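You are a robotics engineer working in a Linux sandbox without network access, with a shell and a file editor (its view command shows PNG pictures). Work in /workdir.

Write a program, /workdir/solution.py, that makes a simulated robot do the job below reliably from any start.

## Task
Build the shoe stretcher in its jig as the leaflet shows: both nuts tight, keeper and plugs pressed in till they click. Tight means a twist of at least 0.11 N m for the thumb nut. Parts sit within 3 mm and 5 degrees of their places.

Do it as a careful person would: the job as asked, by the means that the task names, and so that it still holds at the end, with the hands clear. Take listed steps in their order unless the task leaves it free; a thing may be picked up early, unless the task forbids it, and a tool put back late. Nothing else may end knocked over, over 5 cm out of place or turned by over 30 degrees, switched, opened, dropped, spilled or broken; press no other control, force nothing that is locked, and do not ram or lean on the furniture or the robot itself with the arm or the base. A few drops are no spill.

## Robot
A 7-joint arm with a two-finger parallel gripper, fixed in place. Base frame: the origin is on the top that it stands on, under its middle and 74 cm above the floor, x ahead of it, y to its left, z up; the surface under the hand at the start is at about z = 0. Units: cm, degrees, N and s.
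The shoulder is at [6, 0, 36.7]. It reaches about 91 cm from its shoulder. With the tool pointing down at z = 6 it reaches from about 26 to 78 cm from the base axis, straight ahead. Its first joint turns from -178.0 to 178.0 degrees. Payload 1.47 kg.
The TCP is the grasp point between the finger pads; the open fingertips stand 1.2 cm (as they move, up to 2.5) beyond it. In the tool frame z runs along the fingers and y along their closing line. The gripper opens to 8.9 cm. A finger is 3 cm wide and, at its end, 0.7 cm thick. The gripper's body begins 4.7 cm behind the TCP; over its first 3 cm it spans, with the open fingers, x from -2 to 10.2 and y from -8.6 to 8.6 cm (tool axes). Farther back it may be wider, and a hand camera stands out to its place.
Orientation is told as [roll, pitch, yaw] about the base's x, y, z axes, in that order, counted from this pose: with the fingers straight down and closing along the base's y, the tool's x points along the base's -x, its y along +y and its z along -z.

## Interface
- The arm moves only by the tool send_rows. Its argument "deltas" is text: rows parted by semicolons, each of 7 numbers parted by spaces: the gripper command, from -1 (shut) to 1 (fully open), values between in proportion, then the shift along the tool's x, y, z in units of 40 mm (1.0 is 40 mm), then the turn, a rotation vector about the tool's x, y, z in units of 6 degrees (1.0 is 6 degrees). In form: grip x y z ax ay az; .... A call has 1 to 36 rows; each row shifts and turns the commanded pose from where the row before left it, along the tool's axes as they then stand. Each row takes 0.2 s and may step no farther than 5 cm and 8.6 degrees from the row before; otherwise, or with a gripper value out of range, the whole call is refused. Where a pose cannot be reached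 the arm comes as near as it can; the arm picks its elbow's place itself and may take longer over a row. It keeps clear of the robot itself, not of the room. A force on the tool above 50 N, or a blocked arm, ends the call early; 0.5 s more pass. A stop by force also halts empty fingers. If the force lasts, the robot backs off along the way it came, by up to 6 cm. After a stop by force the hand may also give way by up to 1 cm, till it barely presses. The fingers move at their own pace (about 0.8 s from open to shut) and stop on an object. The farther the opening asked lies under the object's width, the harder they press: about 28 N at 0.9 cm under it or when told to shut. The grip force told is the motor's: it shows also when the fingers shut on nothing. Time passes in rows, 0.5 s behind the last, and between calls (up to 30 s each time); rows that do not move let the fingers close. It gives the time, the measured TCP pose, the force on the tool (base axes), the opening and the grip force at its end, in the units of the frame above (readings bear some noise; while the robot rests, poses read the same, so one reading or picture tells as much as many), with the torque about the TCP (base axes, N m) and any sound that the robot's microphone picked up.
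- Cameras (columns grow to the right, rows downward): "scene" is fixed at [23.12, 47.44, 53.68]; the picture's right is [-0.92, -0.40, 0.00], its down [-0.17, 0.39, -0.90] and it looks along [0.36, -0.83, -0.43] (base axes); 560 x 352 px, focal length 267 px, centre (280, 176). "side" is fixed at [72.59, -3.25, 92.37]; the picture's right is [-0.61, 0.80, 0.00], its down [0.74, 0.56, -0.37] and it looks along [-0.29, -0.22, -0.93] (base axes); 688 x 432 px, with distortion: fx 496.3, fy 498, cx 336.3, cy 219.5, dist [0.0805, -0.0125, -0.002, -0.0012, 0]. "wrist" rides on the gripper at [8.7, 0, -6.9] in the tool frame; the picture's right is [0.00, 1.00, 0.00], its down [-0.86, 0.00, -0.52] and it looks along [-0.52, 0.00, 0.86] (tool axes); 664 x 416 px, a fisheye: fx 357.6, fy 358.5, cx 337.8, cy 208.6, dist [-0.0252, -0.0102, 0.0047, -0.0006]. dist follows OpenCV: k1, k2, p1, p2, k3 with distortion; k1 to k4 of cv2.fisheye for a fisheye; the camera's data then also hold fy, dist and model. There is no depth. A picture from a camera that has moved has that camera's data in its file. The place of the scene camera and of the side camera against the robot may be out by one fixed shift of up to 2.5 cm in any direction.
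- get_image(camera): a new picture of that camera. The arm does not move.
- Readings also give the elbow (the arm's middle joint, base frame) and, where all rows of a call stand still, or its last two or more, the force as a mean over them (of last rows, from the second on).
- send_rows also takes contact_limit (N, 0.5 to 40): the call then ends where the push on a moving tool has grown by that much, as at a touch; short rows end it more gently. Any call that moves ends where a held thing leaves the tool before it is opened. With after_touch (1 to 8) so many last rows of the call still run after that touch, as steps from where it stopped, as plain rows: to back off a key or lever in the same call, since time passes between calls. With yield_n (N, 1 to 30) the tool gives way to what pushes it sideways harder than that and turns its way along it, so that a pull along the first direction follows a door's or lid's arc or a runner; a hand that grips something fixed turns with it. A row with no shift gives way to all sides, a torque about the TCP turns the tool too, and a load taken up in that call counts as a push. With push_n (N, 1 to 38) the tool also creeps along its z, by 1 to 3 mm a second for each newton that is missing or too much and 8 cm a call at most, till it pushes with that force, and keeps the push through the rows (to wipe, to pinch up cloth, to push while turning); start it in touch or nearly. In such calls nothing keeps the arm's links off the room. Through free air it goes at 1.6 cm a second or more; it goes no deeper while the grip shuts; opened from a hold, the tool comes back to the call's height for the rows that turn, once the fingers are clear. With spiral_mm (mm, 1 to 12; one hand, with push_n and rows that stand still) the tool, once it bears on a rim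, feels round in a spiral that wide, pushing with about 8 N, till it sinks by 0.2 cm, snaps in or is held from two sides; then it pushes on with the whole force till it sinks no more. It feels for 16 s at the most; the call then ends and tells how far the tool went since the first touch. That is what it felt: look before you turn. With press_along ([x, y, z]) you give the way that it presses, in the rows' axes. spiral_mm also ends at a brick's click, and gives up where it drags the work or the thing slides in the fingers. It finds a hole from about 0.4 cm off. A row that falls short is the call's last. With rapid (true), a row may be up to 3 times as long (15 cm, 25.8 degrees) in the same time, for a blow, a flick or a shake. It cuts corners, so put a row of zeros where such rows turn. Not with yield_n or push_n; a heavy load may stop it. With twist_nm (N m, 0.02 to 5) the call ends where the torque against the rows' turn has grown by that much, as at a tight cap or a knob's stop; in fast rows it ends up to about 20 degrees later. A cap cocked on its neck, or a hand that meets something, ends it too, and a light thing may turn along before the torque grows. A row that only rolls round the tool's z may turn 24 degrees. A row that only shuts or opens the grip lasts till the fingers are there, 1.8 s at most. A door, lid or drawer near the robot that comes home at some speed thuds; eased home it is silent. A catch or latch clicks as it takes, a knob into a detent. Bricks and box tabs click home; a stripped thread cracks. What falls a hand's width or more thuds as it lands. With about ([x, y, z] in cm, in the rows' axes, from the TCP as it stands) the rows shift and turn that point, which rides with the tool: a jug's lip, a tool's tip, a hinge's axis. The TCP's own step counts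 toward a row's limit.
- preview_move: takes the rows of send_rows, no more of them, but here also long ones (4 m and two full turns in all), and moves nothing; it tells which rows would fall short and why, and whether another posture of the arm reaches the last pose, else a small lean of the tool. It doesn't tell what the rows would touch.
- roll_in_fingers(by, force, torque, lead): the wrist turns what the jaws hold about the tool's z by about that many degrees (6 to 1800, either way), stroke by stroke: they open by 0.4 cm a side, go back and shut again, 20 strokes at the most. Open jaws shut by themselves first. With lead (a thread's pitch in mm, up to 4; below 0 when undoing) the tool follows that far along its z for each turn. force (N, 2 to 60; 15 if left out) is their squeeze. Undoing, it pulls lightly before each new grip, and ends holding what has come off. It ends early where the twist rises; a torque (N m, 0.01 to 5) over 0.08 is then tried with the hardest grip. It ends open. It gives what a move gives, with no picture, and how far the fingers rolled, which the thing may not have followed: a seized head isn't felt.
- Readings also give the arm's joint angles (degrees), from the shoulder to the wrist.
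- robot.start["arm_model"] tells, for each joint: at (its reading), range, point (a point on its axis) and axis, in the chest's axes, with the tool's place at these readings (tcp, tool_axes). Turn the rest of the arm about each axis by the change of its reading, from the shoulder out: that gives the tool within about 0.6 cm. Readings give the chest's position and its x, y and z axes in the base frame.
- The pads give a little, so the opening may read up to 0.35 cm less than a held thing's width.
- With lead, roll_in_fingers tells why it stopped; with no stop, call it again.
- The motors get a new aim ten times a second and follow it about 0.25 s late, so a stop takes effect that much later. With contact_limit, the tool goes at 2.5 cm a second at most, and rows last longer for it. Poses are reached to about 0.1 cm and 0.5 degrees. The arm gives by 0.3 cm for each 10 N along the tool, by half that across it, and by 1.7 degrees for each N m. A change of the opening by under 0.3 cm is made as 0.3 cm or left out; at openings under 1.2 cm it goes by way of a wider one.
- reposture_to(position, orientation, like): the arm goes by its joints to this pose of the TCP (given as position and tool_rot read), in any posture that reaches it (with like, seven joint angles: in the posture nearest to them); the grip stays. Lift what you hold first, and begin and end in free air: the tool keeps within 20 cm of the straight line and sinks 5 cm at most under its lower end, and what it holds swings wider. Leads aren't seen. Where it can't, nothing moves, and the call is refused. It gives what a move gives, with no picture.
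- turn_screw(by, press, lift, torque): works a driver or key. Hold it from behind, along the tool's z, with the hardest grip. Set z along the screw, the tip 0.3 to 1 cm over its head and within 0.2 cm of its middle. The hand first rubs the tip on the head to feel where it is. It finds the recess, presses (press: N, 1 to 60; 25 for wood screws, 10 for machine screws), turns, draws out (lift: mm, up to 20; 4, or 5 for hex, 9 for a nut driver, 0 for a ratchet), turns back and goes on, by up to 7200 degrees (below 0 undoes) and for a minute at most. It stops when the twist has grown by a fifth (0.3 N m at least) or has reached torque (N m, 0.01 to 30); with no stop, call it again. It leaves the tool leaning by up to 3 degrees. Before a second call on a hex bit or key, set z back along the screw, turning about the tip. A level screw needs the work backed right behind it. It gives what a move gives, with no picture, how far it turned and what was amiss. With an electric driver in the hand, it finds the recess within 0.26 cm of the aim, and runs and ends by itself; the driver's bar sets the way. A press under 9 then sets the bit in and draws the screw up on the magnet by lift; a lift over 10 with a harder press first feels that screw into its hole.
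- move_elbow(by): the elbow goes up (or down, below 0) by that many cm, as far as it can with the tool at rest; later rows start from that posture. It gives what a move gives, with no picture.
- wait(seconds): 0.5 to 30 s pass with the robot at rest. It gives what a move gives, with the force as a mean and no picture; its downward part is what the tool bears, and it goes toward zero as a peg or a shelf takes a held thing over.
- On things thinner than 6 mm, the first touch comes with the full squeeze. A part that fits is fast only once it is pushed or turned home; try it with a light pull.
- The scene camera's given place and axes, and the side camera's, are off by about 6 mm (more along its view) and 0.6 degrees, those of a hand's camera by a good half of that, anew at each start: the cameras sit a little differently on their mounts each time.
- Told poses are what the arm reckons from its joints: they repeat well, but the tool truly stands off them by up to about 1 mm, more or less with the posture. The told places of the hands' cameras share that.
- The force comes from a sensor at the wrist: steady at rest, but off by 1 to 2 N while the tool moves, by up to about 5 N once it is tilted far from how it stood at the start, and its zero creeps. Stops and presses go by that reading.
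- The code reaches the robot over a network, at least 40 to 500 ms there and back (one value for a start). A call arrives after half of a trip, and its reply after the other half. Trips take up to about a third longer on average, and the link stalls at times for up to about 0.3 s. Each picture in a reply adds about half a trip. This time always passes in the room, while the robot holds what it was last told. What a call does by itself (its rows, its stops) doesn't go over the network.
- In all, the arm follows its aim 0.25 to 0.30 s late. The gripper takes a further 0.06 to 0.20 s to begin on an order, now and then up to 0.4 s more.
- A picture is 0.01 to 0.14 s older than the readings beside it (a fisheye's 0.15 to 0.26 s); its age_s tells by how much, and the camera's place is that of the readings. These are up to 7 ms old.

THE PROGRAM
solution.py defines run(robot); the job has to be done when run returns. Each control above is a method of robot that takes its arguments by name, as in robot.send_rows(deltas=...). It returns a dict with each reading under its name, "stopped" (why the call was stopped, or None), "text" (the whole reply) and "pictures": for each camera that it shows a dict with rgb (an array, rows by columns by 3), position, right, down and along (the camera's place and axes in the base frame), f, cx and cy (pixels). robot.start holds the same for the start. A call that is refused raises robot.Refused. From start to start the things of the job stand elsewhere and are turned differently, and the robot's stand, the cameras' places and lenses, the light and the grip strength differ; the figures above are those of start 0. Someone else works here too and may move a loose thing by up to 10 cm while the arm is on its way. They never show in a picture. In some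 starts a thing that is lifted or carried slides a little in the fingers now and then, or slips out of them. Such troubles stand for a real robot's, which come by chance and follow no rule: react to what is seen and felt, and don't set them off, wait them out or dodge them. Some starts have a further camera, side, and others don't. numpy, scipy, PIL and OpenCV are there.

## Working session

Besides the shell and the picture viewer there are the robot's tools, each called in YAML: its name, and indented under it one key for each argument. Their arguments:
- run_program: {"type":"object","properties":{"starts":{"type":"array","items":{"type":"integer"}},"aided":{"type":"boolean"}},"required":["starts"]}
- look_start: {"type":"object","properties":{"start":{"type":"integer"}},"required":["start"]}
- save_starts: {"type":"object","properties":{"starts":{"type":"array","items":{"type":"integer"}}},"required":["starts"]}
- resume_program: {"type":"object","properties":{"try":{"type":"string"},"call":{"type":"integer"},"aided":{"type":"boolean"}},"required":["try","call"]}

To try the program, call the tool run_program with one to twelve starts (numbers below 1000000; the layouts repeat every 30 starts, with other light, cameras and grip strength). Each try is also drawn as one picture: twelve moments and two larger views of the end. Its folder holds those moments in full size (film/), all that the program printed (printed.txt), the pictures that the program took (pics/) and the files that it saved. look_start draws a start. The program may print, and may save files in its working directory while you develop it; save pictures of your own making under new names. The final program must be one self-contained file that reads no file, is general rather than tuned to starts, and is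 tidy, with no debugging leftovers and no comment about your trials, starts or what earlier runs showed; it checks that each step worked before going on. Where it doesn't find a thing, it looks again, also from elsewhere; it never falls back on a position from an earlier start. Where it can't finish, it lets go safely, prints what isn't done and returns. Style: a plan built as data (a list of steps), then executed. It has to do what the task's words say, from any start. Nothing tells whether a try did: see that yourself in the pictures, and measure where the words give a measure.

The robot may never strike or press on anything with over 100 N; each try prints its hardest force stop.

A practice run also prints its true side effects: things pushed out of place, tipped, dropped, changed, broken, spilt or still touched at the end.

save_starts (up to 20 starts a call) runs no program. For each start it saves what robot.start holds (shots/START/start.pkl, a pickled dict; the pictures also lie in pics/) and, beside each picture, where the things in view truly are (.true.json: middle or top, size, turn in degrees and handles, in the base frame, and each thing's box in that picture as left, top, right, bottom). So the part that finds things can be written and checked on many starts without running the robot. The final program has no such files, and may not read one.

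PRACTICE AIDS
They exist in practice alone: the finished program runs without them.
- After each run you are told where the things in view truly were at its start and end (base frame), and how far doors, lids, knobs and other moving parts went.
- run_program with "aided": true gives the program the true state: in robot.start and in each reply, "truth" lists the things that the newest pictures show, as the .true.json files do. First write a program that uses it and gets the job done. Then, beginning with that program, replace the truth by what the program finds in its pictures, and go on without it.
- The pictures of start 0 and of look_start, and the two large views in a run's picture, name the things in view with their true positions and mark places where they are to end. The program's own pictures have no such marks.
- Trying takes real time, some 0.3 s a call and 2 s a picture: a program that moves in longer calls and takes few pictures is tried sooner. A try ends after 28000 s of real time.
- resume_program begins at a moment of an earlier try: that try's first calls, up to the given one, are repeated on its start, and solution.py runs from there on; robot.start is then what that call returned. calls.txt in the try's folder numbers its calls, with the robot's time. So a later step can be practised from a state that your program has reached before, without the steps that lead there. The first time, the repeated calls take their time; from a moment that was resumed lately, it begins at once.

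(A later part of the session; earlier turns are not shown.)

```bash
cd /workdir/dev; cat t_way.py t_route.py ld.py debug.py mk
```

```text
# t_way.py RUN,view ... : the surroundings of an inspected thing
exec(open('/workdir/dev/ld.py').read())
def case(a):
    run,k=a.split(','); k=int(k); vs,d=reload(run); e=[e for e in d['events'] if e['name']=='inspect' and e['view']==k][0]
    b,me=rebench(d,e); views=vs[k:k+2]; s=Scout.__new__(Scout); s.bench=b; s.pictures=lambda *a:views; s.dismissed=[]; s.inspect(me)
    return b,me,views,Chain(d['arm']),d
if __name__=='__main__':
  ims=[]
  for a in sys.argv[1:]:
    b,me,views,chain,d=case(a); J=b.jig; c=apply(inv(J),me.middle)
    print(a,me.shape.name,c,'r',np.linalg.norm((me.middle-chain.shoulder)[:2]),'board',apply(inv(J),b.board[:3,3]),'leaflet',apply(inv(J),b.leaflet[:3,3]),np.degrees(yaw_of(inv(J)@b.leaflet)),[(t.shape.name,apply(inv(J),t.middle).round(1)) for t in b.things if t is not me and t.distance(me.middle)<4])
    g=np.stack(np.meshgrid(np.linspace(-8,8,300),np.linspace(8,-8,300),[0.]),-1)[:,:,0]+c
    h=b.heights().at(apply(J,g)); ims.append(cv2.applyColorMap(np.uint8(np.clip(np.sqrt(h/10),0,1)*255),cv2.COLORMAP_JET)[:,:,::-1])
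    for v in views: ims.append(draw(*fullcrop(v,me.middle+box((-4,4),(-4,4),(-1,1)),(300,300),2),v,me.shape,me.pose))
  show(ims,6,0.85)
# t_route.py RUN,view,step : why is there no route from the pick to the put
exec(open('/workdir/dev/ld.py').read())
def mock(d,b):
    B=Builder.__new__(Builder); h=B.hand=Hand.__new__(Hand); h.chain=Chain(d['arm']); h.bumps=[]; h.load=np.zeros((0,3)); h.opening=8.89; h.gripped=0
    B.scout=Scout(h); B.scout.bench=b; B.fitted={}; B.troubled=[]; return B,h
def holding(B,th,g):
    h=B.hand; h.aim=h.pose=shifted(g.pick,2*Z); h.joints=g.q_pick; h.opening=h.gripped=g.grip.width; h.load=apply(inv(g.pick)@th.pose,th.shape.points)
def explain(h,goal,q,H):
    qn=h.chain.solve(h.aim[None],h.joints)[0][0]; s=h.exits(h.aim,qn,H); e=h.exits(goal,q,H)
    print('q',np.degrees(qn).round(),'->',np.degrees(q).round(),'from',h.aim[:3,3],'to',goal[:3,3])
    print('starts',[(w[-1][:3,3]-h.aim[:3,3]).round().tolist() for w,_ in s]); print('ends',[(w[-1][:3,3]-goal[:3,3]).round().tolist() for w,_ in e])
    t=time.time(); r=h.route(goal,q,H); print('route',r and len(r),'%.1fs'%(time.time()-t))
    t=time.time(); r=h.detour(goal,q,H); print('detour',r and len(r),'%.1fs'%(time.time()-t))
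    if r: print(np.array([np.r_[T[:3,3],180-np.degrees(tilt_of(T))] for T in r[::5]]).round(1).tolist())
if __name__=='__main__':
  for a in sys.argv[1:]:
    run,k,st=a.split(','); vs,d=reload(run); e=[e for e in d['events'] if e['name']=='inspect' and e['view']==int(k)][0]
    b,me=rebench(d,e); B,h=mock(d,b)
    if st!='aside': g=B.grasp_for(PLAN[int(st)],me); lift=PLAN[int(st)].entry+1.6
    else:
        B.take=lambda th,gr:setattr(B,'g',gr); B.set_down=lambda *a:None; B.put_aside(me,lambda goal:B.grasp_for(PLAN[0],Thing(me.shape,goal),me)); g=B.g; lift=1.8
    holding(B,me,g); explain(h,shifted(g.put,Z*lift),g.q_put,b.heights(me))
import pickle, glob, sys, time, os
for f in sorted(glob.glob('/workdir/dev/src/*.py')): exec(compile(open(f).read(), f, 'exec'))
np.set_printoptions(precision=3, suppress=True, linewidth=200)
def load(run):
    d = pickle.load(open(f'/workdir/runs/{run}/data.pkl', 'rb')); m = Lens(); vs = []
    for r in d['views']:
        v = View(r['pic'], r['hand'], r['opening'], m); v.tag = r['tag']; v.raw = r; vs.append(v)
    return vs, d
def show(ims, cols, sc=1.0, name='o'):
    ims = [np.ascontiguousarray(np.clip(i, 0, 255).astype(np.uint8)) for i in ims]
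    ims = [np.dstack([i] * 3) if i.ndim == 2 else i for i in ims]
    if sc != 1: ims = [cv2.resize(i, None, fx=sc, fy=sc, interpolation=cv2.INTER_CUBIC if sc > 1 else cv2.INTER_AREA) for i in ims]
    while len(ims) % cols: ims.append(ims[0] * 0)
    cv2.imwrite(f'/workdir/dev/{name}.png', np.vstack([np.hstack(ims[i:i + cols]) for i in range(0, len(ims), cols)])[:, :, ::-1])
def crop(v, P, half=40, sc=4):
    u = v.project(np.array(P, float)); g = np.stack(np.meshgrid(*[(np.arange(2 * half * sc) + .5) / sc - half] * 2), -1) + u
    return cv2.remap(v.rgb, np.float32(g), None, cv2.INTER_CUBIC), lambda px: (px - u + half) * sc - .5
def truths(d):
    T = {}
    for r in d['views']:
        for t in r['truth'] or []: T[(t['name'], tuple(t['centre']))] = t
    return list(T.values())
def cal(run, tags=None):
    vs, d = load(run); d['J'] = calibrate([v for v in vs if v.tag in tags] if tags else vs, d['jig'], vs[0].lens); return vs, d
def dots(im, px, col=(255, 0, 0), r=1):
    for p in np.atleast_2d(px): cv2.circle(im, tuple(int(round(c * 16)) for c in p), r * 16, col, -1, cv2.LINE_AA, 4)
def tpose(t): return flat(*t['centre'][:2], t['foot_top_z'][0], rad(t['yaw']))
def ortho(v, T, xr, yr, sc=50, plane='z', at=0.0):
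    a = np.arange(xr[0], xr[1], 1 / sc); b = np.arange(yr[1], yr[0], -1 / sc); A, B = np.meshgrid(a, b); C = A * 0 + at
    P = np.stack(dict(z=[A, B, C], y=[A, C, B], x=[C, A, B])[plane], -1)
    im = cv2.remap(v.rgb, np.float32(v.project(P @ T[:3, :3].T + T[:3, 3])), None, cv2.INTER_CUBIC)
    im = np.ascontiguousarray(np.clip(im * 1.15, 0, 255).astype(np.uint8))
    for x in range(math.ceil(xr[0]), math.ceil(xr[1])):
        for y in range(math.ceil(yr[0]), math.ceil(yr[1])):
            cv2.drawMarker(im, (int((x - xr[0]) * sc), int((yr[1] - y) * sc)), (0, 255, 255) if x and y else (255, 0, 255), cv2.MARKER_CROSS, 5)
    return im
def fullcrop(v, pts, size=(640, 400), pad=12):
    u = v.project(pts); c = (u.min(0) + u.max(0)) / 2; sc = min(np.array(size) / (u.max(0) - u.min(0) + 2 * pad))
    g = (np.stack(np.meshgrid(np.arange(size[0]), np.arange(size[1])), -1) - np.array(size) / 2) / sc + c
    im = np.ascontiguousarray(np.clip(cv2.remap(v.rgb, np.float32(g), None, cv2.INTER_CUBIC) * 1.15, 0, 255).astype(np.uint8))
    return im, lambda px: (px - c) * sc + np.array(size) / 2
def aimed(v, T):
    return min(T, key=lambda t: np.linalg.norm(v.project(np.array(t['centre'])) - v.centre) + 1e4 * (t['name'] not in v.tag))
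RUNS = sorted(r.split('/')[-2] for r in glob.glob('/workdir/runs/00[789]_*/data.pkl') if '008_start8' not in r)
def floor_of(J,B):
    f=Heights(); f.add(apply(J,prism(JIG_OUTLINE,0,JIG_TOP)))
    for p in POCKETS: f.add(apply(J,prism(p,0,0)),POCKET_FLOOR,True)
    for p,_ in BOARD.pieces: f.add(apply(B,p))
    for h in BOARD.holes: f.add(apply(B,h+ring(.45,0,8)),1.0,True)
    return f
def err(T,t,c=(0,0,0)): return np.r_[apply(T,c)[:2]-t['centre'][:2],apply(T,c)[2]-t['centre'][2],np.degrees(wrap(yaw_of(T)-rad(t['yaw']))),np.degrees(tilt_of(T))-t['tilt']].round(2)
def scene(r):
    vs,d=cal(r); J=d['J']; T=truths(d); sv=[v for v in vs if v.tag in('survey','over','jig')]
    B=find_fixture(BOARD,J,sv,np.arange(2,12,.7),np.arange(12.5,18,.5)); L=find_fixture(LEAFLET,J,sv,np.arange(-10,6,1.),np.arange(21,29,.5))
    f=floor_of(J,B); S,q=find_spindle(sv,lambda p:np.hypot(*apply(inv(J),p)[:,:2].T)<32)
    return vs,d,J,T,sv,B,L,f,S
def draw(im, to, v, sh, P, col=(255,0,255)):
    for p,c in sh.pieces:
        cv2.polylines(im,[np.int32(16*cv2.convexHull(np.float32(to(v.project(apply(P,p))))))],True,col,1,cv2.LINE_AA,4)
    return im
def tile(v,sh,P,half=1.9,size=120,layer=None,c=None):
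    c=apply(P,sh.centre) if c is None else c; h=max(half,sh.size*1.15)*v.scale(c); u=v.project(c); sc=size/2/h
    g=np.float32((np.stack(np.meshgrid(*[np.arange(size)]*2),-1)-size/2)/sc+u); to=lambda px:(px-u)*sc+size/2
    im=np.ascontiguousarray(np.clip(cv2.remap(v.rgb,g,None,cv2.INTER_CUBIC)*1.3,0,255).astype(np.uint8))
    m=np.dstack([cv2.remap(np.float32(v.layer(layer or sh.colour or 'wood')),g,None,cv2.INTER_LINEAR)*200]*3).astype(np.uint8)
    return [im,draw(np.ascontiguousarray(m),to,v,sh,P)]
SHAPES={s.name:s for s in (HEEL,SPINDLE,LINK,KEEPER,NUT,PLUG,SPACER,KNURLED_NUT,SLEEVE,BOARD,LEAFLET)}
def shape_of(n,right): return TOES[-1 if right else 1] if n=='toe half' else SHAPES[n]
def reload(run):
    run=glob.glob(f'/workdir/runs/*{run}')[0] if not os.path.exists(f'/workdir/runs/{run}') else f'/workdir/runs/{run}'
    d=pickle.load(open(run+'/data.pkl','rb')); m=Lens(d['mount'],d['gains']); vs=[]
    if 'leaflet' in d: m.greys=Bench(d['jig'],d['board'],d['leaflet']).greys()
    class Lazy:
        def __len__(s): return len(d['views'])
        def __getitem__(s,k):
            if isinstance(k,slice): return [s[i] for i in range(*k.indices(len(s)))]
            r=d['views'][k]; p=dict(r['pic']); p['rgb']=cv2.imdecode(p['rgb'],1); v=View(p,r['hand'],r['opening'],m); v.raw=r; return v
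    return Lazy(),d
def rebench(d,e):
    b=Bench(e['jig'],e['board'],e['leaflet']); me=None
    for n,right,P,fitted,own in e['things']:
        b.things.append(Thing(shape_of(n,right),P,1.0,fitted)); me=b.things[-1] if own else me
    return b,me
def overlay(v,sh,P,size=(480,320),whole=False):
    pts=apply(P,sh.points); u=v.project(pts); keep=(u>-50).all(1)&(u<v.size+50).all(1)
    im,to=fullcrop(v,pts[keep] if keep.any() else pts,size,25)
    draw(im,to,v,sh,P)
    for h in sh.holes: cv2.polylines(im,[np.int32(16*to(v.project(apply(P,h+ring(.33,0,16)))))],True,(0,255,255),1,cv2.LINE_AA,4)
    return im
def scatter(sets,xr,yr,size=(600,480),gx=10,gy=20):
    im=np.full((size[1],size[0],3),255.)
    for (x,y),col in sets:
        H=np.histogram2d(y,x,bins=(size[1]//3,size[0]//3),range=(yr,xr))[0][::-1]; a=cv2.resize(np.clip(np.log1p(H)/np.log1p(H.max())*1.3,0,1),size,interpolation=cv2.INTER_NEAREST)[...,None]
        im=im*(1-a*(1-np.array(col)/255))
    im=np.ascontiguousarray(np.uint8(im))
    for x in np.arange(math.ceil(xr[0]/gx)*gx,xr[1],gx): X_=int((x-xr[0])/(xr[1]-xr[0])*size[0]); cv2.line(im,(X_,0),(X_,size[1]),(190,190,190)); cv2.putText(im,'%g'%round(x,2),(X_,size[1]-4),0,.35,(0,0,0))
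    for y in np.arange(math.ceil(yr[0]/gy)*gy,yr[1],gy): Y_=size[1]-int((y-yr[0])/(yr[1]-yr[0])*size[1]); cv2.line(im,(0,Y_),(size[0],Y_),(190,190,190)); cv2.putText(im,'%g'%round(y,2),(2,Y_),0,.35,(0,0,0))
    return im


# ================================================================ DEV ONLY
import pickle, time, traceback, functools, os
np.set_printoptions(precision=2, suppress=True, linewidth=200)
LOG = open('log.txt', 'w'); DATA = dict(views=[], events=[]); STATE = dict(b=None, calls=0, depth=0, t0=time.process_time())
def log(*a): print('  ' * STATE['depth'] + ' '.join(str(x) for x in a), file=LOG, flush=True)
def show_pose(T):
    b = STATE['b'].scout.bench
    P = T if b is None else inv(b.jig) @ T
    return '%s y%.1f t%.1f' % (P[:3, 3], np.degrees(yaw_of(P)), np.degrees(tilt_of(P)))
def brief(x):
    if isinstance(x, np.ndarray): return show_pose(x) if x.shape == (4, 4) else str(x) if x.size < 8 else 'arr%s' % (x.shape,)
    if isinstance(x, Thing): return '<%s %s s%.2f>' % (x.shape.name, show_pose(x.pose), x.score)
    if isinstance(x, (Shape, Step)): return x.name
    if isinstance(x, View): return 'v%d' % x.index
    if isinstance(x, Grasp): return '<grasp c%.2f w%.1f open %.1f/%.1f lean %.0f/%.0f q%s>' % (x.cost, x.grip.width, x.opening, x.release, 180 - np.degrees(tilt_of(x.pick)), 180 - np.degrees(tilt_of(x.put)), np.degrees(x.q_pick).round())
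    if isinstance(x, (list, tuple)): return '(' + ', '.join(brief(v) for v in x) + ')'
    if isinstance(x, (float, np.floating)): return '%.2f' % x
    if isinstance(x, (str, int, bool, type(None), np.bool_)): return str(x)
    return ''
def traced(owner, name, dump=False):
    f = owner[name] if isinstance(owner, dict) else getattr(owner, name)
    @functools.wraps(f)
    def g(*a, **k):
        name == 'choose_grasp' or log('>', name, *[brief(x) if not isinstance(x, (Grasp, np.ndarray)) else '' for x in a], '[call %d, t %.0f]' % (STATE['calls'], STATE['b'].hand.reply['clock']))
        if dump:
            b = STATE['b'].bench
            DATA['events'].append(dict(name=name, view=len(DATA['views']), things=[(t.shape.name, t.shape is TOES[-1], t.pose.copy(), t.fitted, t in a) for t in b.things], jig=b.jig, board=b.board, leaflet=b.leaflet))
        STATE['depth'] += 1
        try: r = f(*a, **k)
        except Trouble as e: log('TROUBLE', e); raise
        finally: STATE['depth'] -= 1
        if name in ('inspect', 'choose_grasp', 'screw', 'press'): log('<', name, brief(r), *[brief(x) + truth_of(x) for x in a if isinstance(x, Thing) and name == 'inspect'])
        return r
    owner.__setitem__(name, g) if isinstance(owner, dict) else setattr(owner, name, g)
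def truth_of(t):
    if not STATE.get('truth'): return ''
    c = apply(t.pose, (t.shape.points.min(0) + t.shape.points.max(0)) / 2)
    u = min(STATE['truth'], key=lambda u: np.linalg.norm(c - u['centre']))
    return ' TRUE %s d%s dyaw %.1f tilt %s' % (u['name'], c - u['centre'], np.degrees(wrap(yaw_of(t.pose) - rad(u['yaw']))), u['tilt'])
_look = Hand.look
def look(self):
    v = _look(self); v.index = len(DATA['views']); d = STATE['last']; STATE['truth'] = d.get('truth')
    p = dict(d['pictures']['wrist']); p['rgb'] = cv2.imencode('.png', np.uint8(p['rgb']))[1]
    DATA['views'].append(dict(tag='', pic=p, hand=v.hand, opening=v.opening, truth=d.get('truth'), joints=self.joints))
    log('view', v.index, 'q', np.degrees(self.joints).round())
    return v
Hand.look = look
_fit = fit
def fit(shape, T, views, *a, **k):
    r = _fit(shape, T, views, *a, **k)
    import sys
    if sys._getframe(1).f_code.co_name not in ('find_small', 'find_by_holes', 'find_spindle', 'fit_spindle', 'levelled', '<listcomp>'):
        log('fit', shape.name, brief(views), 'moved', apply(r[0], shape.centre) - apply(T, shape.centre), np.degrees(turn_of(r[0][:3, :3] @ T[:3, :3].T)), 'agreed %.2f' % r[1], '->', show_pose(r[0]), truth_of(Thing(shape, r[0])).replace(' TRUE ', 'T ') if sys._getframe(1).f_code.co_name != '<genexpr>' else '')
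        DATA['events'].append(dict(name='fit', shape=shape.name, right=shape.name == 'toe half' and shape.centre[1] > 0, views=[v.index for v in views], before=T, after=r[0], by=sys._getframe(1).f_code.co_name))
    return r
class Spy:
    def __init__(self, robot): self.r = robot; self.start = robot.start; self.Refused = robot.Refused
    def __getattr__(self, name):
        def call(**k):
            STATE['calls'] += 1; d = STATE['last'] = getattr(self.r, name)(**k)
            opts = {a: b for a, b in k.items() if a not in ('deltas', 'press_along')}
            extra = [key for key in d if key not in ('position', 'tool_rot', 'ft_force', 'wrist_torque', 'width', 'finger_force', 'joint angles', 'elbow', 'clock', 'stopped', 'text', 'pictures', 'truth', 'chest position', 'chest axes', 'mean force', 'stops so far') and 'joints allow' not in key and 'stopped in' not in key]
            if name != 'get_image' and (opts or d.get('stopped') or extra):
                log('#%d' % STATE['calls'], name, opts if name != 'reposture_to' else '', 'p%s q%s F%s M%s w%.2f' % (d['position'], np.int32(d['joint angles']), d['ft_force'], d['wrist_torque'], d['width']), (d['stopped'] or '').replace("the force on the tool changed by as much as was asked; the commanded pose now lies on the row's line, as far along as the tool got", 'TOUCH').replace('; the commanded pose is now the measured one', ''), {x: d[x] for x in extra} or '',
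                    *[l for l in d['text'].splitlines() if l.split(':')[0] not in d and l.strip() and l != d['stopped'] and 'joints allow' not in l])
            return d
        return call
for n in ('take', 'nudge', 'put_aside', 'recover', 'set_down'): traced(Handler, n)
for n in ('insert', 'press', 'screw', 'check', 'do', 'adopt'): traced(Builder, n)
def after(owner, name, tell):
    f = getattr(owner, name)
    def g(self, *a, **k):
        r = f(self, *a, **k); tell(self, r, *a); return r
    setattr(owner, name, g)
after(Hand, 'touch', lambda h, r, goal, *a: log('touch', r, h.pose[:3, 3] - goal[:3, 3]))
after(Hand, 'feel_round', lambda h, r: log('spiral', h.pose[:3, 3] - STATE['b'].grasp.put[:3, 3]))
after(Hand, 'bear_down', lambda h, r, most, floor: log('pushed %.0f N clicked %s over floor %.2f' % (r[0], h.clicked, r[1][2] - floor) if most > 20 else 'leaned %.0f N %s' % (r[0], r[1] - STATE['b'].put[:3, 3])))
after(Handler, 'look_in_hand', lambda b, r: log('in hand', truth_of(Thing(b.thing.shape, b.hand.pose @ b.held))))
_tap = Builder.tap_in
def tap_in(self, step, put): self.put = put; return _tap(self, step, put)
Builder.tap_in = tap_in
traced(Scout, 'inspect', True); traced(Scout, 'survey'); traced(globals(), 'choose_grasp')
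_fit_jig = fit_jig
def fit_jig(views, jig, *a):
    r = _fit_jig(views, jig, *a); log('jig moved', r[:2, 3] - jig[:2, 3], np.degrees(wrap(yaw_of(r) - yaw_of(jig))).round(2)); return r
_init = Builder.__init__
def init(self, robot): _init(self, robot); STATE['b'] = self
Builder.__init__ = init
for n in ('notice_big', 'notice_small'):
    def wrapn(f, n=n):
        def g(self, *a, **k):
            before = list(self.things); f(self, *a, **k)
            for t in before:
                if t not in self.things: log(n, '-', brief(t))
            for t in self.things:
                if t not in before: log(n, '+', brief(t), truth_of(t) if len(a[0]) < 3 else '')
        return g
    setattr(Bench, n, wrapn(getattr(Bench, n)))
_run = globals().get('main', run)
def run(robot):
    try: _run(Spy(robot))
    except Exception: traceback.print_exc(file=LOG); print('CRASH', traceback.format_exc().splitlines()[-1])
    b = STATE['b']; DATA.update(mount=b.hand.lens.mount, gains=b.hand.lens.gains, arm={k: robot.start[k] for k in ('arm_model', 'chest position')})
    if b.bench: DATA.update(jig=b.bench.jig, board=b.bench.board, leaflet=b.bench.leaflet)
    pickle.dump(DATA, open('data.pkl', 'wb')); log('end calls %d views %d clock %.0f cpu %.0f' % (STATE['calls'], len(DATA['views']), b.hand.reply['clock'], time.process_time() - STATE['t0']))
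#!/bin/bash
cd /workdir/dev; cat src/*.py $1 debug.py > ../solution.py; python -m py_compile ../solution.py && python -m pyflakes ../solution.py 2>/dev/null | grep -v 'imported but\|redefinition' | head
```

```bash
cd /workdir/dev; cat src/45_find.py; sed -n 1,200p src/20_view.py
```

```text
# ---------------------------------------------------------------- fitting a shape to pictures

LOOSE = np.array([2.0, 2.0, 2.0, 0.5, 0.5, 0.5])


def spaced(corners, pixels, step, most=200):
    """Evenly spaced points on a convex outline, about `step` pixels apart, and its normals there in the picture."""
    sides = np.roll(pixels, -1, 0) - pixels
    lengths = np.linalg.norm(sides, axis=1)
    ends = np.cumsum(lengths)
    count = int(np.clip(ends[-1] / step, 10, most))
    at = (np.arange(count) + 0.5) * ends[-1] / count
    side = np.searchsorted(ends, at)
    share = (1 - (ends[side] - at) / lengths[side])[:, None]
    return corners[side] + share * (np.roll(corners, -1, 0)[side] - corners[side]), unit(sides[side, ::-1] * (1, -1))


def outline(shape, T, view):
    """For each coloured piece: its colour, points of its outline that no other piece covers, and their normals."""
    hulls = []
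    for piece, colour in shape.pieces:
        if colour:
            pixels = np.float32(view.project(apply(T, piece)))
            order = cv2.convexHull(pixels, returnPoints=False)[:, 0]
            hulls.append((piece[order], pixels[order], colour))
    for corners, own, colour in hulls:
        points, normals = spaced(corners, own, 2.5, 60)
        beyond = view.project(apply(T, points)) + 1.5 * normals
        free = view.sees(apply(T, points))
        for _, pixels, _ in hulls:
            outward = unit((np.roll(pixels, -1, 0) - pixels)[:, ::-1] * (1, -1))
            free &= ((beyond[:, None] - pixels) * outward).sum(2).max(1) > 0.5
        if free.any():
            yield colour, points[free], normals[free]


def edge_marks(shape, T, view, reach):
    """Outline points with the pixels where their edges are found, the normals there, and how clear each edge is."""
    span = max(2.0, round(reach * view.scale(apply(T, shape.centre))))
    steps = np.arange(-span - 2, span + 2.1, 0.5)
    for colour, points, normals in outline(shape, T, view):
        pixels = view.project(apply(T, points))
        line = pixels[:, None] + steps[:, None] * normals[:, None]
        match, clear = view.read(view.layer(colour), line), view.read(view.clear, line)
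        change = np.linalg.norm(ndimage.gaussian_filter1d(view.read(view.rgb, line), 1.4, axis=1, order=1, mode='nearest'), axis=2)
        border = np.maximum(match[:, :-8], match[:, 1:-7]) * (1 - 0.85 * match[:, 8:]) * clear[:, :-8] * clear[:, 8:]
        best = (np.sqrt(change[:, 4:-4]) * border * (1 - 0.3 * (steps[4:-4] / span) ** 2)).argmax(1)
        rows = np.arange(len(best))
        before, peak, after = (change[rows, best + 4 + k] for k in (-1, 0, 1))
        offset = steps[best + 4] + np.clip(0.25 * (before - after) / np.minimum(before - 2 * peak + after, -1e-3), -0.5, 0.5)
        yield points, pixels + offset[:, None] * normals, normals, border[rows, best] * np.minimum(1, peak / 2.5)


HOLE_CELL = 0.04
HOLE_RADII = np.hypot(*np.meshgrid(*[np.arange(-13, 14) * HOLE_CELL] * 2))
HOLE_DISC, HOLE_RIM = soft((0.29 - HOLE_RADII) / 0.015), soft((0.09 - abs(HOLE_RADII - 0.44)) / 0.015)
HOLE_FILTER = np.float32(HOLE_RIM / HOLE_RIM.sum() - HOLE_DISC / HOLE_DISC.sum())


def hole_marks(holes, T, view, reach):
    """The same for holes: two marks for each, one across and one down the picture."""
    count = int(max(reach, 0.2) / HOLE_CELL)
    steps = np.arange(-count - 13, count + 14) * HOLE_CELL
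    grid = np.stack(np.meshgrid(steps, steps, [0.0]), -1)[:, :, 0]
    for hole in holes:
        if unit(view.eye - apply(T, hole)) @ T[:3, 2] < 0.3 or not view.sees(apply(T, hole + ring(0.45, 0, 4))).all():
            continue
        patch = view.read(view.layer('bright'), view.project(apply(T, hole + grid)))
        depth = cv2.matchTemplate(patch - patch.mean(), HOLE_FILTER, cv2.TM_CCORR)
        likeness = cv2.matchTemplate(patch, HOLE_FILTER, cv2.TM_CCOEFF_NORMED)
        row, col = np.unravel_index((np.minimum(depth, 0.6) * np.maximum(likeness, 0))[1:-1, 1:-1].argmax(), (2 * count - 1,) * 2)
        near = likeness[row:row + 3, col:col + 3]
        fine = [np.clip(0.5 * (a - c) / min(a - 2 * b + c, -1e-6), -1, 1) for a, b, c in (near[1], near[:, 1])]
        found = view.project(apply(T, hole + np.r_[(np.array([col, row]) + fine + 1 - count) * HOLE_CELL, 0]))
        clarity = soft((depth[row + 1, col + 1] - 0.1) / 0.02) * soft((near[1, 1] - 0.62) / 0.04)
        yield np.array([hole, hole]), np.array([found, found]), np.eye(2), np.full(2, clarity)


def fit(shape, T, views, spread=LOOSE, reaches=(0.6, 0.35, 0.2, 0.12), axes=np.eye(3)):
    """Refines a pose, held to the given one by `spread` along and about `axes`. Also gives the share of marks that agree."""
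    start = T
    prior = np.kron(np.eye(2), axes.T) / np.asarray(spread)[:, None]
    agreed = 0.0
    for reach in reaches:
        centre, rows = apply(T, shape.centre), []
        for view in views:
            for marks, worth in ((list(edge_marks(shape, T, view, reach)), 16.0), (list(hole_marks(shape.holes, T, view, reach)), None)):
                if marks:
                    points, found, normals, clarity = (np.concatenate(part) for part in zip(*marks))
                    points = apply(T, points)
                    pixels = view.project(points)
                    slope = np.stack([((view.project(points + 0.01 * e) - pixels) * normals).sum(1) / 0.01 for e in np.eye(3)], 1)
                    weight = np.full(len(points), min(1.0, worth / len(points)) if worth else 2.0)
                    rows.append((np.c_[slope, np.cross(points - centre, slope)], ((found - pixels) * normals).sum(1), clarity,
                                 weight, np.full(len(points), view.scale(centre))))
        if not rows:
            return T, 0.0
        J, miss, clarity, weight, scale = (np.concatenate(part) for part in zip(*rows))
        gone = np.r_[centre - apply(start, shape.centre), turn_of(T[:3, :3] @ start[:3, :3].T)]
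        noise, step = np.hypot(0.35, 0.025 * scale), np.zeros(6)
        for tolerance in np.maximum(np.array([1.0, 0.6, 0.35, 0.25])[:, None] * reach * scale, 1.5 * noise):
            w = weight * clarity / noise ** 2 / (1 + ((miss - J @ step) / tolerance) ** 2) ** 1.5
            step = np.linalg.solve(J.T @ (J * w[:, None]) + prior.T @ prior, J.T @ (w * miss) - prior.T @ prior @ gone)
        T = pose(centre + step[:3], turn(step[3:])) @ shifted(T, -centre)
        agreed = np.average(np.minimum(1, 1.6 * clarity) * soft(6 - 2 * abs(miss - J @ step) / noise), weights=weight)
    return T, agreed


def likeness(shape, poses, views):
    """How well the pictures show a shape's sample colours and holes, for each pose."""
    score = 0.0
    for points, layer, weight in shape.samples + [(hole[None], 'spot', 2.0 / len(shape.holes)) for hole in shape.holes]:
        world = apply(poses, points)
        values = np.array([view.value(layer, world, np.nan) for view in views])
        count = np.isfinite(values).sum(0)
        score = score + weight * ((np.nansum(values, 0) + 0.1) / (count + 0.3)).mean(-1)
    return score


def peaks(image, least, apart):
    """Pixels of the local maxima of an image, highest first."""
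    rows, cols = np.nonzero((image >= cv2.dilate(image, np.ones((apart, apart), np.uint8))) & (image > least))
    return np.c_[cols, rows][np.argsort(-image[rows, cols])].astype(float)


def blobs(view, colour, hidden=()):
    """Pixels in the middle of patches of a colour that are at least the size of a nut."""
    scale = view.focal[0] / (1.15 * view.eye[2])
    shown = view.layer(colour) * view.clear * (1 - view.mask(hidden, 2))
    inside = cv2.distanceTransform(np.uint8(cv2.GaussianBlur(shown, (0, 0), 0.22 * scale) > 0.42), cv2.DIST_L2, 3)
    near = cv2.dilate(inside, np.ones((int(1.5 * scale),) * 2, np.uint8)) < 3.2 * scale
    return peaks(cv2.GaussianBlur(inside, (0, 0), 0.25 * scale) * near, 0.2 * scale, int(1.4 * scale) | 1)


def thinned(points, apart):
    """Indices of the points that keep a distance from all earlier ones."""
    kept = []
    for index, point in enumerate(points):
        if not kept or np.linalg.norm(points[kept] - point, axis=1).min() > apart:
            kept.append(index)
    return kept


@dataclass
class Scene:
    """What a small thing may rest on, what may stand before it, and pieces that could be taken for it."""
    floor: Heights
    heights: Heights
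    hidden: list


PLUS = cv2.getStructuringElement(cv2.MORPH_CROSS, (3, 3))


class Patches:
    """Square cut-outs of a colour layer round a point, one for each picture and each facing its camera."""

    def __init__(self, views, colour, centre, size, cell, scene):
        self.centre, self.cell, self.count = centre, cell, int((size + 2.6) / cell)
        steps = np.arange(-self.count, self.count + 1) * cell
        self.cuts = []
        for view in views:
            back = unit(view.eye - centre)
            right = unit(np.cross(back, view.camera[:3, 1]))
            axes = np.c_[right, np.cross(back, right), back]
            plane = centre + np.stack(np.meshgrid(steps, steps), -1) @ axes[:, :2].T
            pixels = view.project(plane)
            known = view.sees(plane) * (1 - view.read(np.float32(view.mask(scene.hidden, 1)), pixels))
            sight = in_sight(scene.heights, plane[::3, ::3] + Z * 0.2, view.eye, size + 0.3)
            known = known * cv2.resize(np.float32(sight), known.shape) ** 2 * 0.9 + 0.1 * known
            if known.mean() > 0.1:
                values = np.float32((2 * view.read(view.layer(colour), pixels) - 1) * known)
                self.cuts.append((values, axes, np.linalg.norm(view.eye - centre)))
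        self.weights = unit([1 / distance for _, _, distance in self.cuts]) ** 2 * cell * cell

    def spots(self, points, axes, distance):
        local = (points - self.centre) @ axes
        return local[..., :2] * (distance / (distance - local[..., 2:])) / self.cell

    def stamps(self, shape, poses, axes, distance, count):
        """Silhouettes of the shape; the holes that face the camera are left out."""
        masks = np.zeros((len(poses), 2 * count + 1, 2 * count + 1), np.float32)
        layers = [(piece, 1.0) for piece, colour in shape.pieces if colour] + [(hole + ring(0.25, 0, 8), 0.0) for hole in shape.holes]
        for piece, value in layers:
            corners = np.int32(16 * (self.spots(apply(poses, piece), axes, distance) + count))
            for mask, hull, T in zip(masks, corners, poses):
                if value or T[:3, 2] @ axes[:, 2] > 0.3:
                    cv2.fillConvexPoly(mask, cv2.convexHull(hull), value, shift=4)
        return [0.5 * (mask + cv2.erode(mask, PLUS)) for mask in masks]

    def gain(self, shape, T):
        """The area of the colour that a pose explains, less the area that it wrongly covers."""
        return sum(weight * (self.stamps(shape, T[None], axes, distance, self.count)[0] * values).sum()
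                   for weight, (values, axes, distance) in zip(self.weights, self.cuts))

    def search(self, shape, rotations, floor):
        """For each rotation: the best pose near the centre that roughly rests on the floor, and its gain."""
        poses = pose(self.centre - rotations @ shape.centre, rotations)
        count = int(shape.size / self.cell) + 2
        shifts = box(*[np.arange(-1.6, 1.61, 0.16)] * 2, np.arange(-1.6, 1.61, 0.2))
        gains = np.zeros((len(poses), len(shifts)), np.float32)
        for weight, (values, axes, distance) in zip(self.weights, self.cuts):
            at = np.clip(np.rint(self.spots(self.centre + shifts, axes, distance)).astype(int) + self.count - count,
                         0, 2 * (self.count - count))
            for row, mask in zip(gains, self.stamps(shape, poses, axes, distance, count)):
                row += weight * cv2.matchTemplate(values, mask, cv2.TM_CCORR)[at[:, 1], at[:, 0]]
        points = apply(poses, shape.points)
        feet = points[np.arange(len(poses)), points[..., 2].argmin(1)][:, None] + shifts
        gains -= (0.4 * np.maximum(feet[..., 2] - floor.at(self.centre + shifts, True) - 0.2, 0)
                  + np.clip(floor.at(feet) - feet[..., 2] - 0.2, 0, 0.6))
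        best = gains.argmax(1)
        return shifted(poses, shifts[best]), gains[np.arange(len(poses)), best]


def crosses(faces, points, eye):
    """For each point, whether a convex piece with these faces stands between it and the eye."""
    out, slope = points @ faces[:, :3].T + faces[:, 3] + 0.025, unit(eye - points) @ faces[:, :3].T
    meet = -out / np.where(abs(slope) < 1e-6, 1e-6, slope)
    return np.where(slope < 0, meet, 0).max(1).clip(0) < np.where(slope > 0, meet, 99).min(1)


SLACK = box(*[np.linspace(-0.135, 0.135, 7)] * 2, [0])[:, :2]  # by how much, in cm, the pictures may disagree


def contours(shape, T, views, heights):
    """The length of a pose's visible outlines and creases that the pictures show as edges, less what they don't."""
    total = 0.0
    for view in views:
        rims = [piece[cv2.convexHull(np.float32(view.project(apply(T, piece))), returnPoints=False)[:, 0]] for piece, _ in shape.pieces]
        points, normals = (np.concatenate(part) for part in zip(*(spaced(rim, view.project(apply(T, rim)), 1.0)
                                                                  for rim in rims + shape.creases)))
        world = apply(T, points)
        shown = view.sees(world) & in_sight(heights, world + Z * 0.12, view.eye, 0.15)
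        for faces in shape.faces:
            shown &= ~crosses(faces, points, apply(inv(T), view.eye))
        pixels = view.project(world[shown])
        cells = np.unique(np.rint(pixels / 1.5), axis=0, return_inverse=True, return_counts=True)
        scale = view.scale(T[:3, 3])
        lines = pixels[:, None] + np.arange(-3, 4)[:, None] * normals[shown][:, None]
        values = view.read(view.layer('tones'), lines + scale * SLACK[:, None, None])
        change = np.linalg.norm(values[:, :, 2:] - values[:, :, :-2], axis=3)
        ridge = change[:, :, 2] / np.maximum(change.max(2), 0.12)
        lengths = np.clip(2.5 * ridge - 1.5, -1, 1) @ np.minimum(1, 2 / cells[2][cells[1].ravel()]) / scale
        total += (lengths - 50 * (SLACK ** 2).sum(1)).max()
    return total / len(views)


def attitudes(shape, fine):
    """Rotations in which a thing may lie, and for each whether it is one of its rests on a level floor."""
    tilts = [(tilt, 0) for tilt in shape.rests]
    if fine and shape.round and shape.grips:
        tilts += [(tilt, 1) for tilt in (25, 45, 70, 115, 158) if tilt < max(shape.rests)]
    if fine and shape is KEEPER:
        tilts += [(tilt, lean) for tilt in (0, 25, 53, 90, 135, 180) for lean in (-22, 1, 22)]
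    if fine and shape is LINK:
        tilts += [(tilt, lean) for tilt in (0, 25, 50, 75) for lean in (-20, 1, 20)]
    out = []
    for tilt, lean in tilts:
        level = tilt % 180 == 0 and abs(lean) < 2
        yaws = [0] if shape.round and level else np.arange(0, 180 if level else 360, 15 if fine else 24)
        out += [(turn(Z * rad(yaw)) @ turn(X * rad(lean)) @ turn(Y * rad(tilt)), lean == 0) for yaw in yaws]
< truncated lines 262-306 >
...aw_of(pose(rotation=rotations[k] @ turn(Z * np.pi / 2))))
                spread = np.r_[1, 1, 1 if fine else 0.2, [0.01 if rests[k] else 0.25] * 2, 0.3]
                T, agreed = fit(shape, poses[k], views, spread, (0.35, 0.2, 0.12) if fine else (0.3, 0.2), axes)
                floats, sinks = unsupported(shape, T, floor)
                gain = (sharp.gain(shape, T) + 0.3 * contours(shape, T, views, scene.heights) + 0.3 * agreed
                        - min(floats + sinks, 0.6) + 0.1 * rests[k] + 0.1 * (tilt_of(T) < 0.1))
                found += [(gain, shape, T, agreed)] if sinks < 0.6 and (shape.grips or agreed > 0.45) else []
    return max(found, key=lambda entry: entry[0])[1:] if found else (None, None, 0.0)


def silhouette(shape, T, views):
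    """How well a wooden thing's silhouette is filled with wood and bounded by edges, from 0 to 1."""
    inside, rim = [[0.0]], [[0.0]]
    for view in views:
        mask = view.mask([apply(T, piece) for piece, _ in shape.pieces])
        inside.append(view.layer('wood')[mask * view.clear > 0])
        rim.append(view.layer('edge')[(mask - cv2.erode(mask, None)) * view.clear > 0])
    return 0.5 * (np.concatenate(inside).mean() + np.concatenate(rim).mean())


def find_by_holes(shapes, views, floor, wanted):
    """Upright poses of wooden things, as (score, shape, pose), found from the dark spots that may be their first hole."""
    anchors = []
    for view in views:
        woody = cv2.blur(view.layer('wood'), (int(1.2 * view.focal[0] / view.eye[2]),) * 2) > 0.35
        spots = peaks(cv2.GaussianBlur(view.layer('spot'), (0, 0), 1.0) * view.clear * woody, 0.3, 5)[:150]
        for base in (0.0, 0.8, POCKET_FLOOR, JIG_TOP):
            points = view.at_height(spots, base + shapes[0].holes[0, 2])
            levels = floor.at(points[:, None] + np.r_[ring(1.5, 0, 6), ring(0, 0, 1)])
            anchors.append(points[wanted(points) & (abs(levels - base).min(1) < 0.05)])
    anchors = np.concatenate(anchors)
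    anchors = anchors[thinned(anchors, 0.12)]
    found = []
    for shape in shapes if len(anchors) else []:
        rotations = turn(rad(np.arange(0, 360, 2 if shape.size > 5 else 4))[:, None] * Z)
        poses = pose(anchors[:, None] - rotations @ shape.holes[0], rotations)
        hint = sum(view.value('spot', apply(poses, shape.holes[1:]), 0.2).sum(-1) for view in views)
        poses = poses[np.arange(len(poses))[:, None], np.argsort(-hint, axis=1)[:, :10]].reshape(-1, 4, 4)
        scores = likeness(shape, poses, views)
        order = np.argsort(-scores)[:60]
        for k in order[thinned(apply(poses[order], box((-2, 2), [0], [0])).reshape(-1, 6), 1.0)[:4]]:
            T, agreed = fit(shape, poses[k], views, np.r_[1, 1, 0.5, 0.02, 0.02, 0.2], (0.4, 0.25))
            found.append((likeness(shape, T[None], views)[0] + agreed + 3 * silhouette(shape, T, views)
                          - unsupported(shape, T, floor).sum(), shape, T))
    return sorted(found, key=lambda entry: -entry[0])


def find_spindle(views, wanted):
    """The spindle's pose, found from the red patches that may be its knob; and the share of its outline that agrees."""
    knobs = np.concatenate([view.at_height(blobs(view, 'red'), z) for view in views for z in (1.3, 2.2, 3.1, 4.0, 5.0)])
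    knobs = knobs[wanted(knobs)]
    if not len(knobs):
        return None, 0.0
    yaw, pitch = (v.ravel()[:, None] for v in np.meshgrid(rad(np.arange(0, 360, 2.5)), rad([-12, -6, 0, 6, 12])))
    rotations = turn(yaw * Z) @ turn(pitch * Y)
    poses = pose(knobs[thinned(knobs, 0.4)][:, None] + 9.4 * rotations[:, :, 0], rotations).reshape(-1, 4, 4)
    hint = sum(view.value('brass', apply(poses, [SPINDLE.centre]), 0.3)[:, 0] for view in views)
    poses = poses[np.argsort(-hint)[:400]]
    T = fit(SPINDLE, poses[likeness(SPINDLE, poses, views).argmax()], views, reaches=(0.8, 0.5))[0]
    return fit_spindle(T, views)


def fit_spindle(T, views, rolls=(0, -25, 25, -50, 50)):
    """Refines the spindle's pose from several rolls about its rod."""
    fits = [fit(SPINDLE, T @ pose(rotation=turn(X * rad(roll))), views, reaches=(0.5, 0.3, 0.2, 0.12)) for roll in rolls]
    return max(fits, key=lambda entry: entry[1] - 0.03 * tilt_of(entry[0]))


def find_fixture(shape, jig, views, xs, ys):
    """The pose of the board or the leaflet, which stand near a given place beside the jig."""
    x, y, yaw = (v.ravel() for v in np.meshgrid(xs, ys, rad([-4.5, -3, -1.5, 0, 1.5, 3, 4.5])))
    poses = jig @ pose(np.c_[x, y, 0 * x], turn(yaw[:, None] * Z))
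    scores = likeness(shape, poses, views)
    if scores.max() < 0.4:
        return None
    return fit(shape, poses[scores.argmax()], views, np.r_[1, 1, 0.01, 1e-4, 1e-4, 0.05], (0.8, 0.5, 0.3))[0]


def spot_small(shapes, views, scene, wanted):
    """All small things of one colour that the pictures show at wanted places, as (shape, pose, agreement)."""
    points = []
    for view in sorted(views, key=lambda view: view.eye[2]):
        pixels = blobs(view, shapes[0].colour, scene.hidden)
        near = view.at_height(pixels, 1.5)
        near = view.at_height(pixels, scene.floor.at(near, True) + shapes[0].centre[2] * 0.7)
        points.append(near[wanted(near) & view.sees(near) & (np.linalg.norm(near - view.eye, axis=1) < 62)])
    points, found = np.concatenate(points), []
    for point in points[thinned(points, 1.2)]:
        if all(np.linalg.norm((apply(T, shape.centre) - point)[:2]) > min(shape.size, 1.5) for shape, T, _ in found):
            near = sorted((view for view in views if view.sees(point)), key=lambda view: -view.scale(point))[:3]
            shape, T, agreed = find_small(shapes, point, near, scene)
            if agreed > 0.4 and all(np.linalg.norm(apply(T, shape.centre) - apply(U, other.centre)) > 1.2 for other, U, _ in found):
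                found.append((shape, T, agreed))
    return found
# ---------------------------------------------------------------- pictures

def soft(value):
    return 0.5 + 0.5 * np.tanh(0.5 * value)


@dataclass
class Lens:
    """What all pictures share: the camera's place on the tool, gains that undo its colour cast, grey patches."""
    mount: np.ndarray = field(default_factory=CAMERA_MOUNT.copy)
    gains: np.ndarray = field(default_factory=lambda: np.ones(3, np.float32))
    greys: list = field(default_factory=list)


class View:
    """One picture of the wrist camera."""

    def __init__(self, picture, hand, opening, lens):
        self.rgb = np.asarray(picture['rgb'], np.float32)
        self.focal = np.array([picture['f'], picture.get('fy', picture['f'])])
        self.centre = np.array([picture['cx'], picture['cy']])
        self.dist = np.asarray(picture['dist'], float)
        self.hand, self.opening, self.lens = hand, opening, lens
        self.size = np.array(self.rgb.shape[1::-1])
        self.cache = {}

    @property
    def camera(self):
        return self.hand @ self.lens.mount

    @property
    def eye(self):
        return self.camera[:3, 3]

    def bend(self, angle):
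        a2, k = angle * angle, self.dist
        return 1 + a2 * (k[0] + a2 * (k[1] + a2 * (k[2] + a2 * k[3])))

    def project(self, points):
        camera = self.camera
        local = (points - camera[:3, 3]) @ camera[:3, :3]
        radius = np.maximum(np.hypot(local[..., 0], local[..., 1]), 1e-9)
        angle = np.minimum(np.arctan2(radius, local[..., 2]), 1.35)
        return self.centre + self.focal * local[..., :2] * (angle * self.bend(angle) / radius)[..., None]

    def rays(self, pixels):
        m = (np.asarray(pixels, float) - self.centre) / self.focal
        bent = np.maximum(np.linalg.norm(m, axis=-1), 1e-9)
        angle = bent
        for _ in range(6):
            angle = bent / self.bend(angle)
        return np.concatenate([m * (np.sin(angle) / bent)[..., None], np.cos(angle)[..., None]], -1) @ self.camera[:3, :3].T

    def at_height(self, pixels, z):
        rays = self.rays(pixels)
        return self.eye + rays * ((z - self.eye[2]) / np.minimum(rays[..., 2], -1e-3))[..., None]

    @staticmethod
    def read(image, pixels, outside=0.0):
        listed = np.asarray(pixels, np.float32).reshape(-1, 2)
        grid = np.resize(listed, (len(listed) // 256 + 1, 256, 2))
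        values = cv2.remap(image, grid, None, cv2.INTER_LINEAR, borderValue=(outside,) * 4)
        return values.reshape((-1,) + image.shape[2:])[:len(listed)].reshape(np.shape(pixels)[:-1] + image.shape[2:])

    def mask(self, pieces, grow=0):
        """1 where the picture shows any of these convex pieces."""
        mask, axis = np.zeros(self.rgb.shape[:2], np.uint8), self.camera[:3, 2]
        for piece in pieces:
            if (unit(piece - self.eye) @ axis).max() > 0.3:
                cv2.fillConvexPoly(mask, np.int32(16 * cv2.convexHull(np.float32(self.project(piece)))), 1, shift=4)
        return cv2.dilate(mask, np.ones((2 * grow + 1,) * 2, np.uint8))

    @property
    def clear(self):
        """1 where the picture shows the room and not the fingers or the lens's rim."""
        if 'clear' not in self.cache:
            disc = cv2.circle(np.zeros(self.rgb.shape[:2], np.uint8), np.int32(self.centre).tolist(), int(self.focal[0]), 1, -1)
            fingers = self.mask([apply(self.hand, piece) for piece in finger_pieces(self.opening)], 2)
            self.cache['clear'] = np.float32(cv2.erode(disc, np.ones((5, 5), np.uint8), borderValue=0) > fingers)
        return self.cache['clear']

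    def cover(self, pieces):
        """Leaves out of the clear part of the picture what these pieces hide."""
        self.cache['clear'] = self.clear * (1 - self.mask(pieces, 2))

    def sees(self, points):
        return (self.read(self.clear, self.project(points)) > 0.99) & ~behind_stand(self.eye, points)

    @property
    def green(self):
        if 'green' not in self.cache:
            self.cache['green'] = self.rgb @ np.float32([-0.385, 1, -0.615])
        return self.cache['green']

    def layer(self, name):
        """For each pixel: how well it fits a material's colour, its log brightness, or how much it is a dark spot."""
        if name not in self.cache:
            rgb = cv2.GaussianBlur(self.rgb, (0, 0), 0.7)
            r, light, b = cv2.split(np.log(rgb * self.lens.gains + 4))
            redder, warmer = r - light, light - b
            grey = soft((0.18 - np.hypot(redder, warmer + 0.03)) / 0.025)
            glare = soft((rgb[..., 1] - 238) / 3) * np.maximum(soft((rgb[..., 2] - 222) / 4), soft((warmer - 0.42) / 0.02))
            glare = np.maximum(glare, 0.85 * soft((rgb[..., 1] - 249) / 1.5))
            bright = np.log(rgb @ np.float32([0.5, 0.4, 0.1]) + 10)
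            blurs = [cv2.GaussianBlur(bright, (0, 0), s) for s in (0.9, 1.5, 2.5, 4.2, 7.0)]
            spot = np.max([wide - fine for fine, wide in zip(blurs, blurs[2:])], 0)
            red, green, blue = cv2.split(rgb * self.lens.gains)
            dull = (0.62 * soft((19 - red + blue) / 2.5) + 0.38 * soft((6 - red + blue) / 2)) * soft((red - green + 10) / 1.5)
            dark = soft((105 - green) / 8)
            steel = np.maximum(grey * (0.75 * soft((light - 3.55) / 0.06) + 0.25 * soft((light - 3.9) / 0.08)), glare)
            scale = np.clip(self.scale(self.at_height(self.centre, 1.0)), 3, 32)
            shade = cv2.morphologyEx(light, cv2.MORPH_BLACKHAT, np.ones((int(2.8 * scale) | 1,) * 2, np.uint8))
            on_grey = self.mask(self.lens.greys, 2) > 0
            dark = np.where(on_grey, dark * (0.45 * soft((shade - 0.33) / 0.05) + 0.55 * soft((shade - 0.8) / 0.08)), dark)
            steel = np.where(on_grey, 0.45 * steel, steel)
            ringed = cv2.morphologyEx(dull * dark, cv2.MORPH_CLOSE, cv2.getStructuringElement(cv2.MORPH_ELLIPSE, (int(1.3 * scale) | 1,) * 2))
            self.cache.update(
                edge=np.minimum(np.hypot(*np.gradient(blurs[0])) / 0.08, 1),
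                tones=np.log(rgb + 12), bright=bright, spot=np.clip(spot / 0.25, 0, 1), black=np.maximum(dull * dark, ringed * soft((6 - red + blue) / 2)), steel=steel,
                brass=np.maximum(soft((warmer - 0.52 - 0.3 * np.maximum(0, 4.4 - light)) / 0.035), 0.7 * glare),
                red=soft((redder - warmer - 0.27) / 0.035) * soft((redder - 0.3) / 0.03),
                wood=soft((light - 4.72) / 0.12 + np.minimum(0.035 - redder + warmer, 0.1) / 0.025)
                * soft((redder - 0.07) / 0.015) * soft((0.52 - warmer) / 0.03))
        return self.cache[name]

    def value(self, name, points, unseen=0.0):
        return np.where(self.sees(points), self.read(self.layer(name), self.project(points)), unseen)

    def scale(self, point):
        """Pixels to a cm at a point."""
        return self.focal[0] / np.linalg.norm(point - self.eye, axis=-1)


def behind_stand(eye, points):
    """Whether the robot's plate hides points from an eye."""
    hidden = False
    for z in (PLATE[2][0], PLATE[2][1]):
        share = np.clip((z - points[..., 2:]) / np.maximum(eye[..., 2:] - points[..., 2:], 1e-3), 0, 1)
        x, y, _ = np.moveaxis(points + share * (eye - points), -1, 0)
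        hidden = hidden | (x > PLATE[0][0]) & (x < PLATE[0][1]) & (y > PLATE[1][0]) & (y < PLATE[1][1])
    return hidden


def finger_pieces(opening):
    """Convex pieces that cover the fingers and their links, in the tool frame."""
    half, tip = opening / 2, tip_depth(opening)
    pieces = [box((-1.5, 1.5), (half, half + 0.7), (tip, tip - 4.6)),
              box((-0.9, 0.9), (half, half + 1.45), (tip - 1.5, tip - 4.6)),
              np.r_[box((-1.6, 1.6), (half + 0.2, half + 2.2), (tip - 3.9, tip - 6.5)),
                    box((-1.6, 1.6), (half + 0.2, half + 4.6), (tip - 5.6, tip - 6.5))]]
    return [piece * (1, side, 1) for piece in pieces for side in (1, -1)]


def steepest(view, image, pixels, normals, reach):
    """Offsets along the normals to where the image falls fastest, and how fast it falls there."""
    steps = np.arange(-reach - 1, reach + 1.1, 0.5)
    line = pixels[:, None] + steps[:, None] * normals[:, None]
    fall = -2 * ndimage.gaussian_filter1d(view.read(image, line), 1.5, axis=1, order=1, mode='nearest')
    best = np.clip((fall * (1 - 0.3 * (steps / reach) ** 2)).argmax(1), 1, len(steps) - 2)
    before, peak, after = (fall[np.arange(len(fall)), best + k] for k in (-1, 0, 1))
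    offset = steps[best] + np.clip(0.25 * (before - after) / np.minimum(before - 2 * peak + after, -1e-6), -0.5, 0.5)
    return offset, np.where(abs(offset) < reach, peak, 0.0)


def image_normals(view, points, tangents, outward):
    """Pixels of edge points, and the unit normals of their edges there, pointing outward."""
    pixels = view.project(points)
    along = view.project(points + 0.02 * tangents) - pixels
    normals = unit(np.stack([along[:, 1], -along[:, 0]], 1))
    return pixels, normals * np.sign(((view.project(points + 0.02 * outward) - pixels) * normals).sum(1))[:, None]
```

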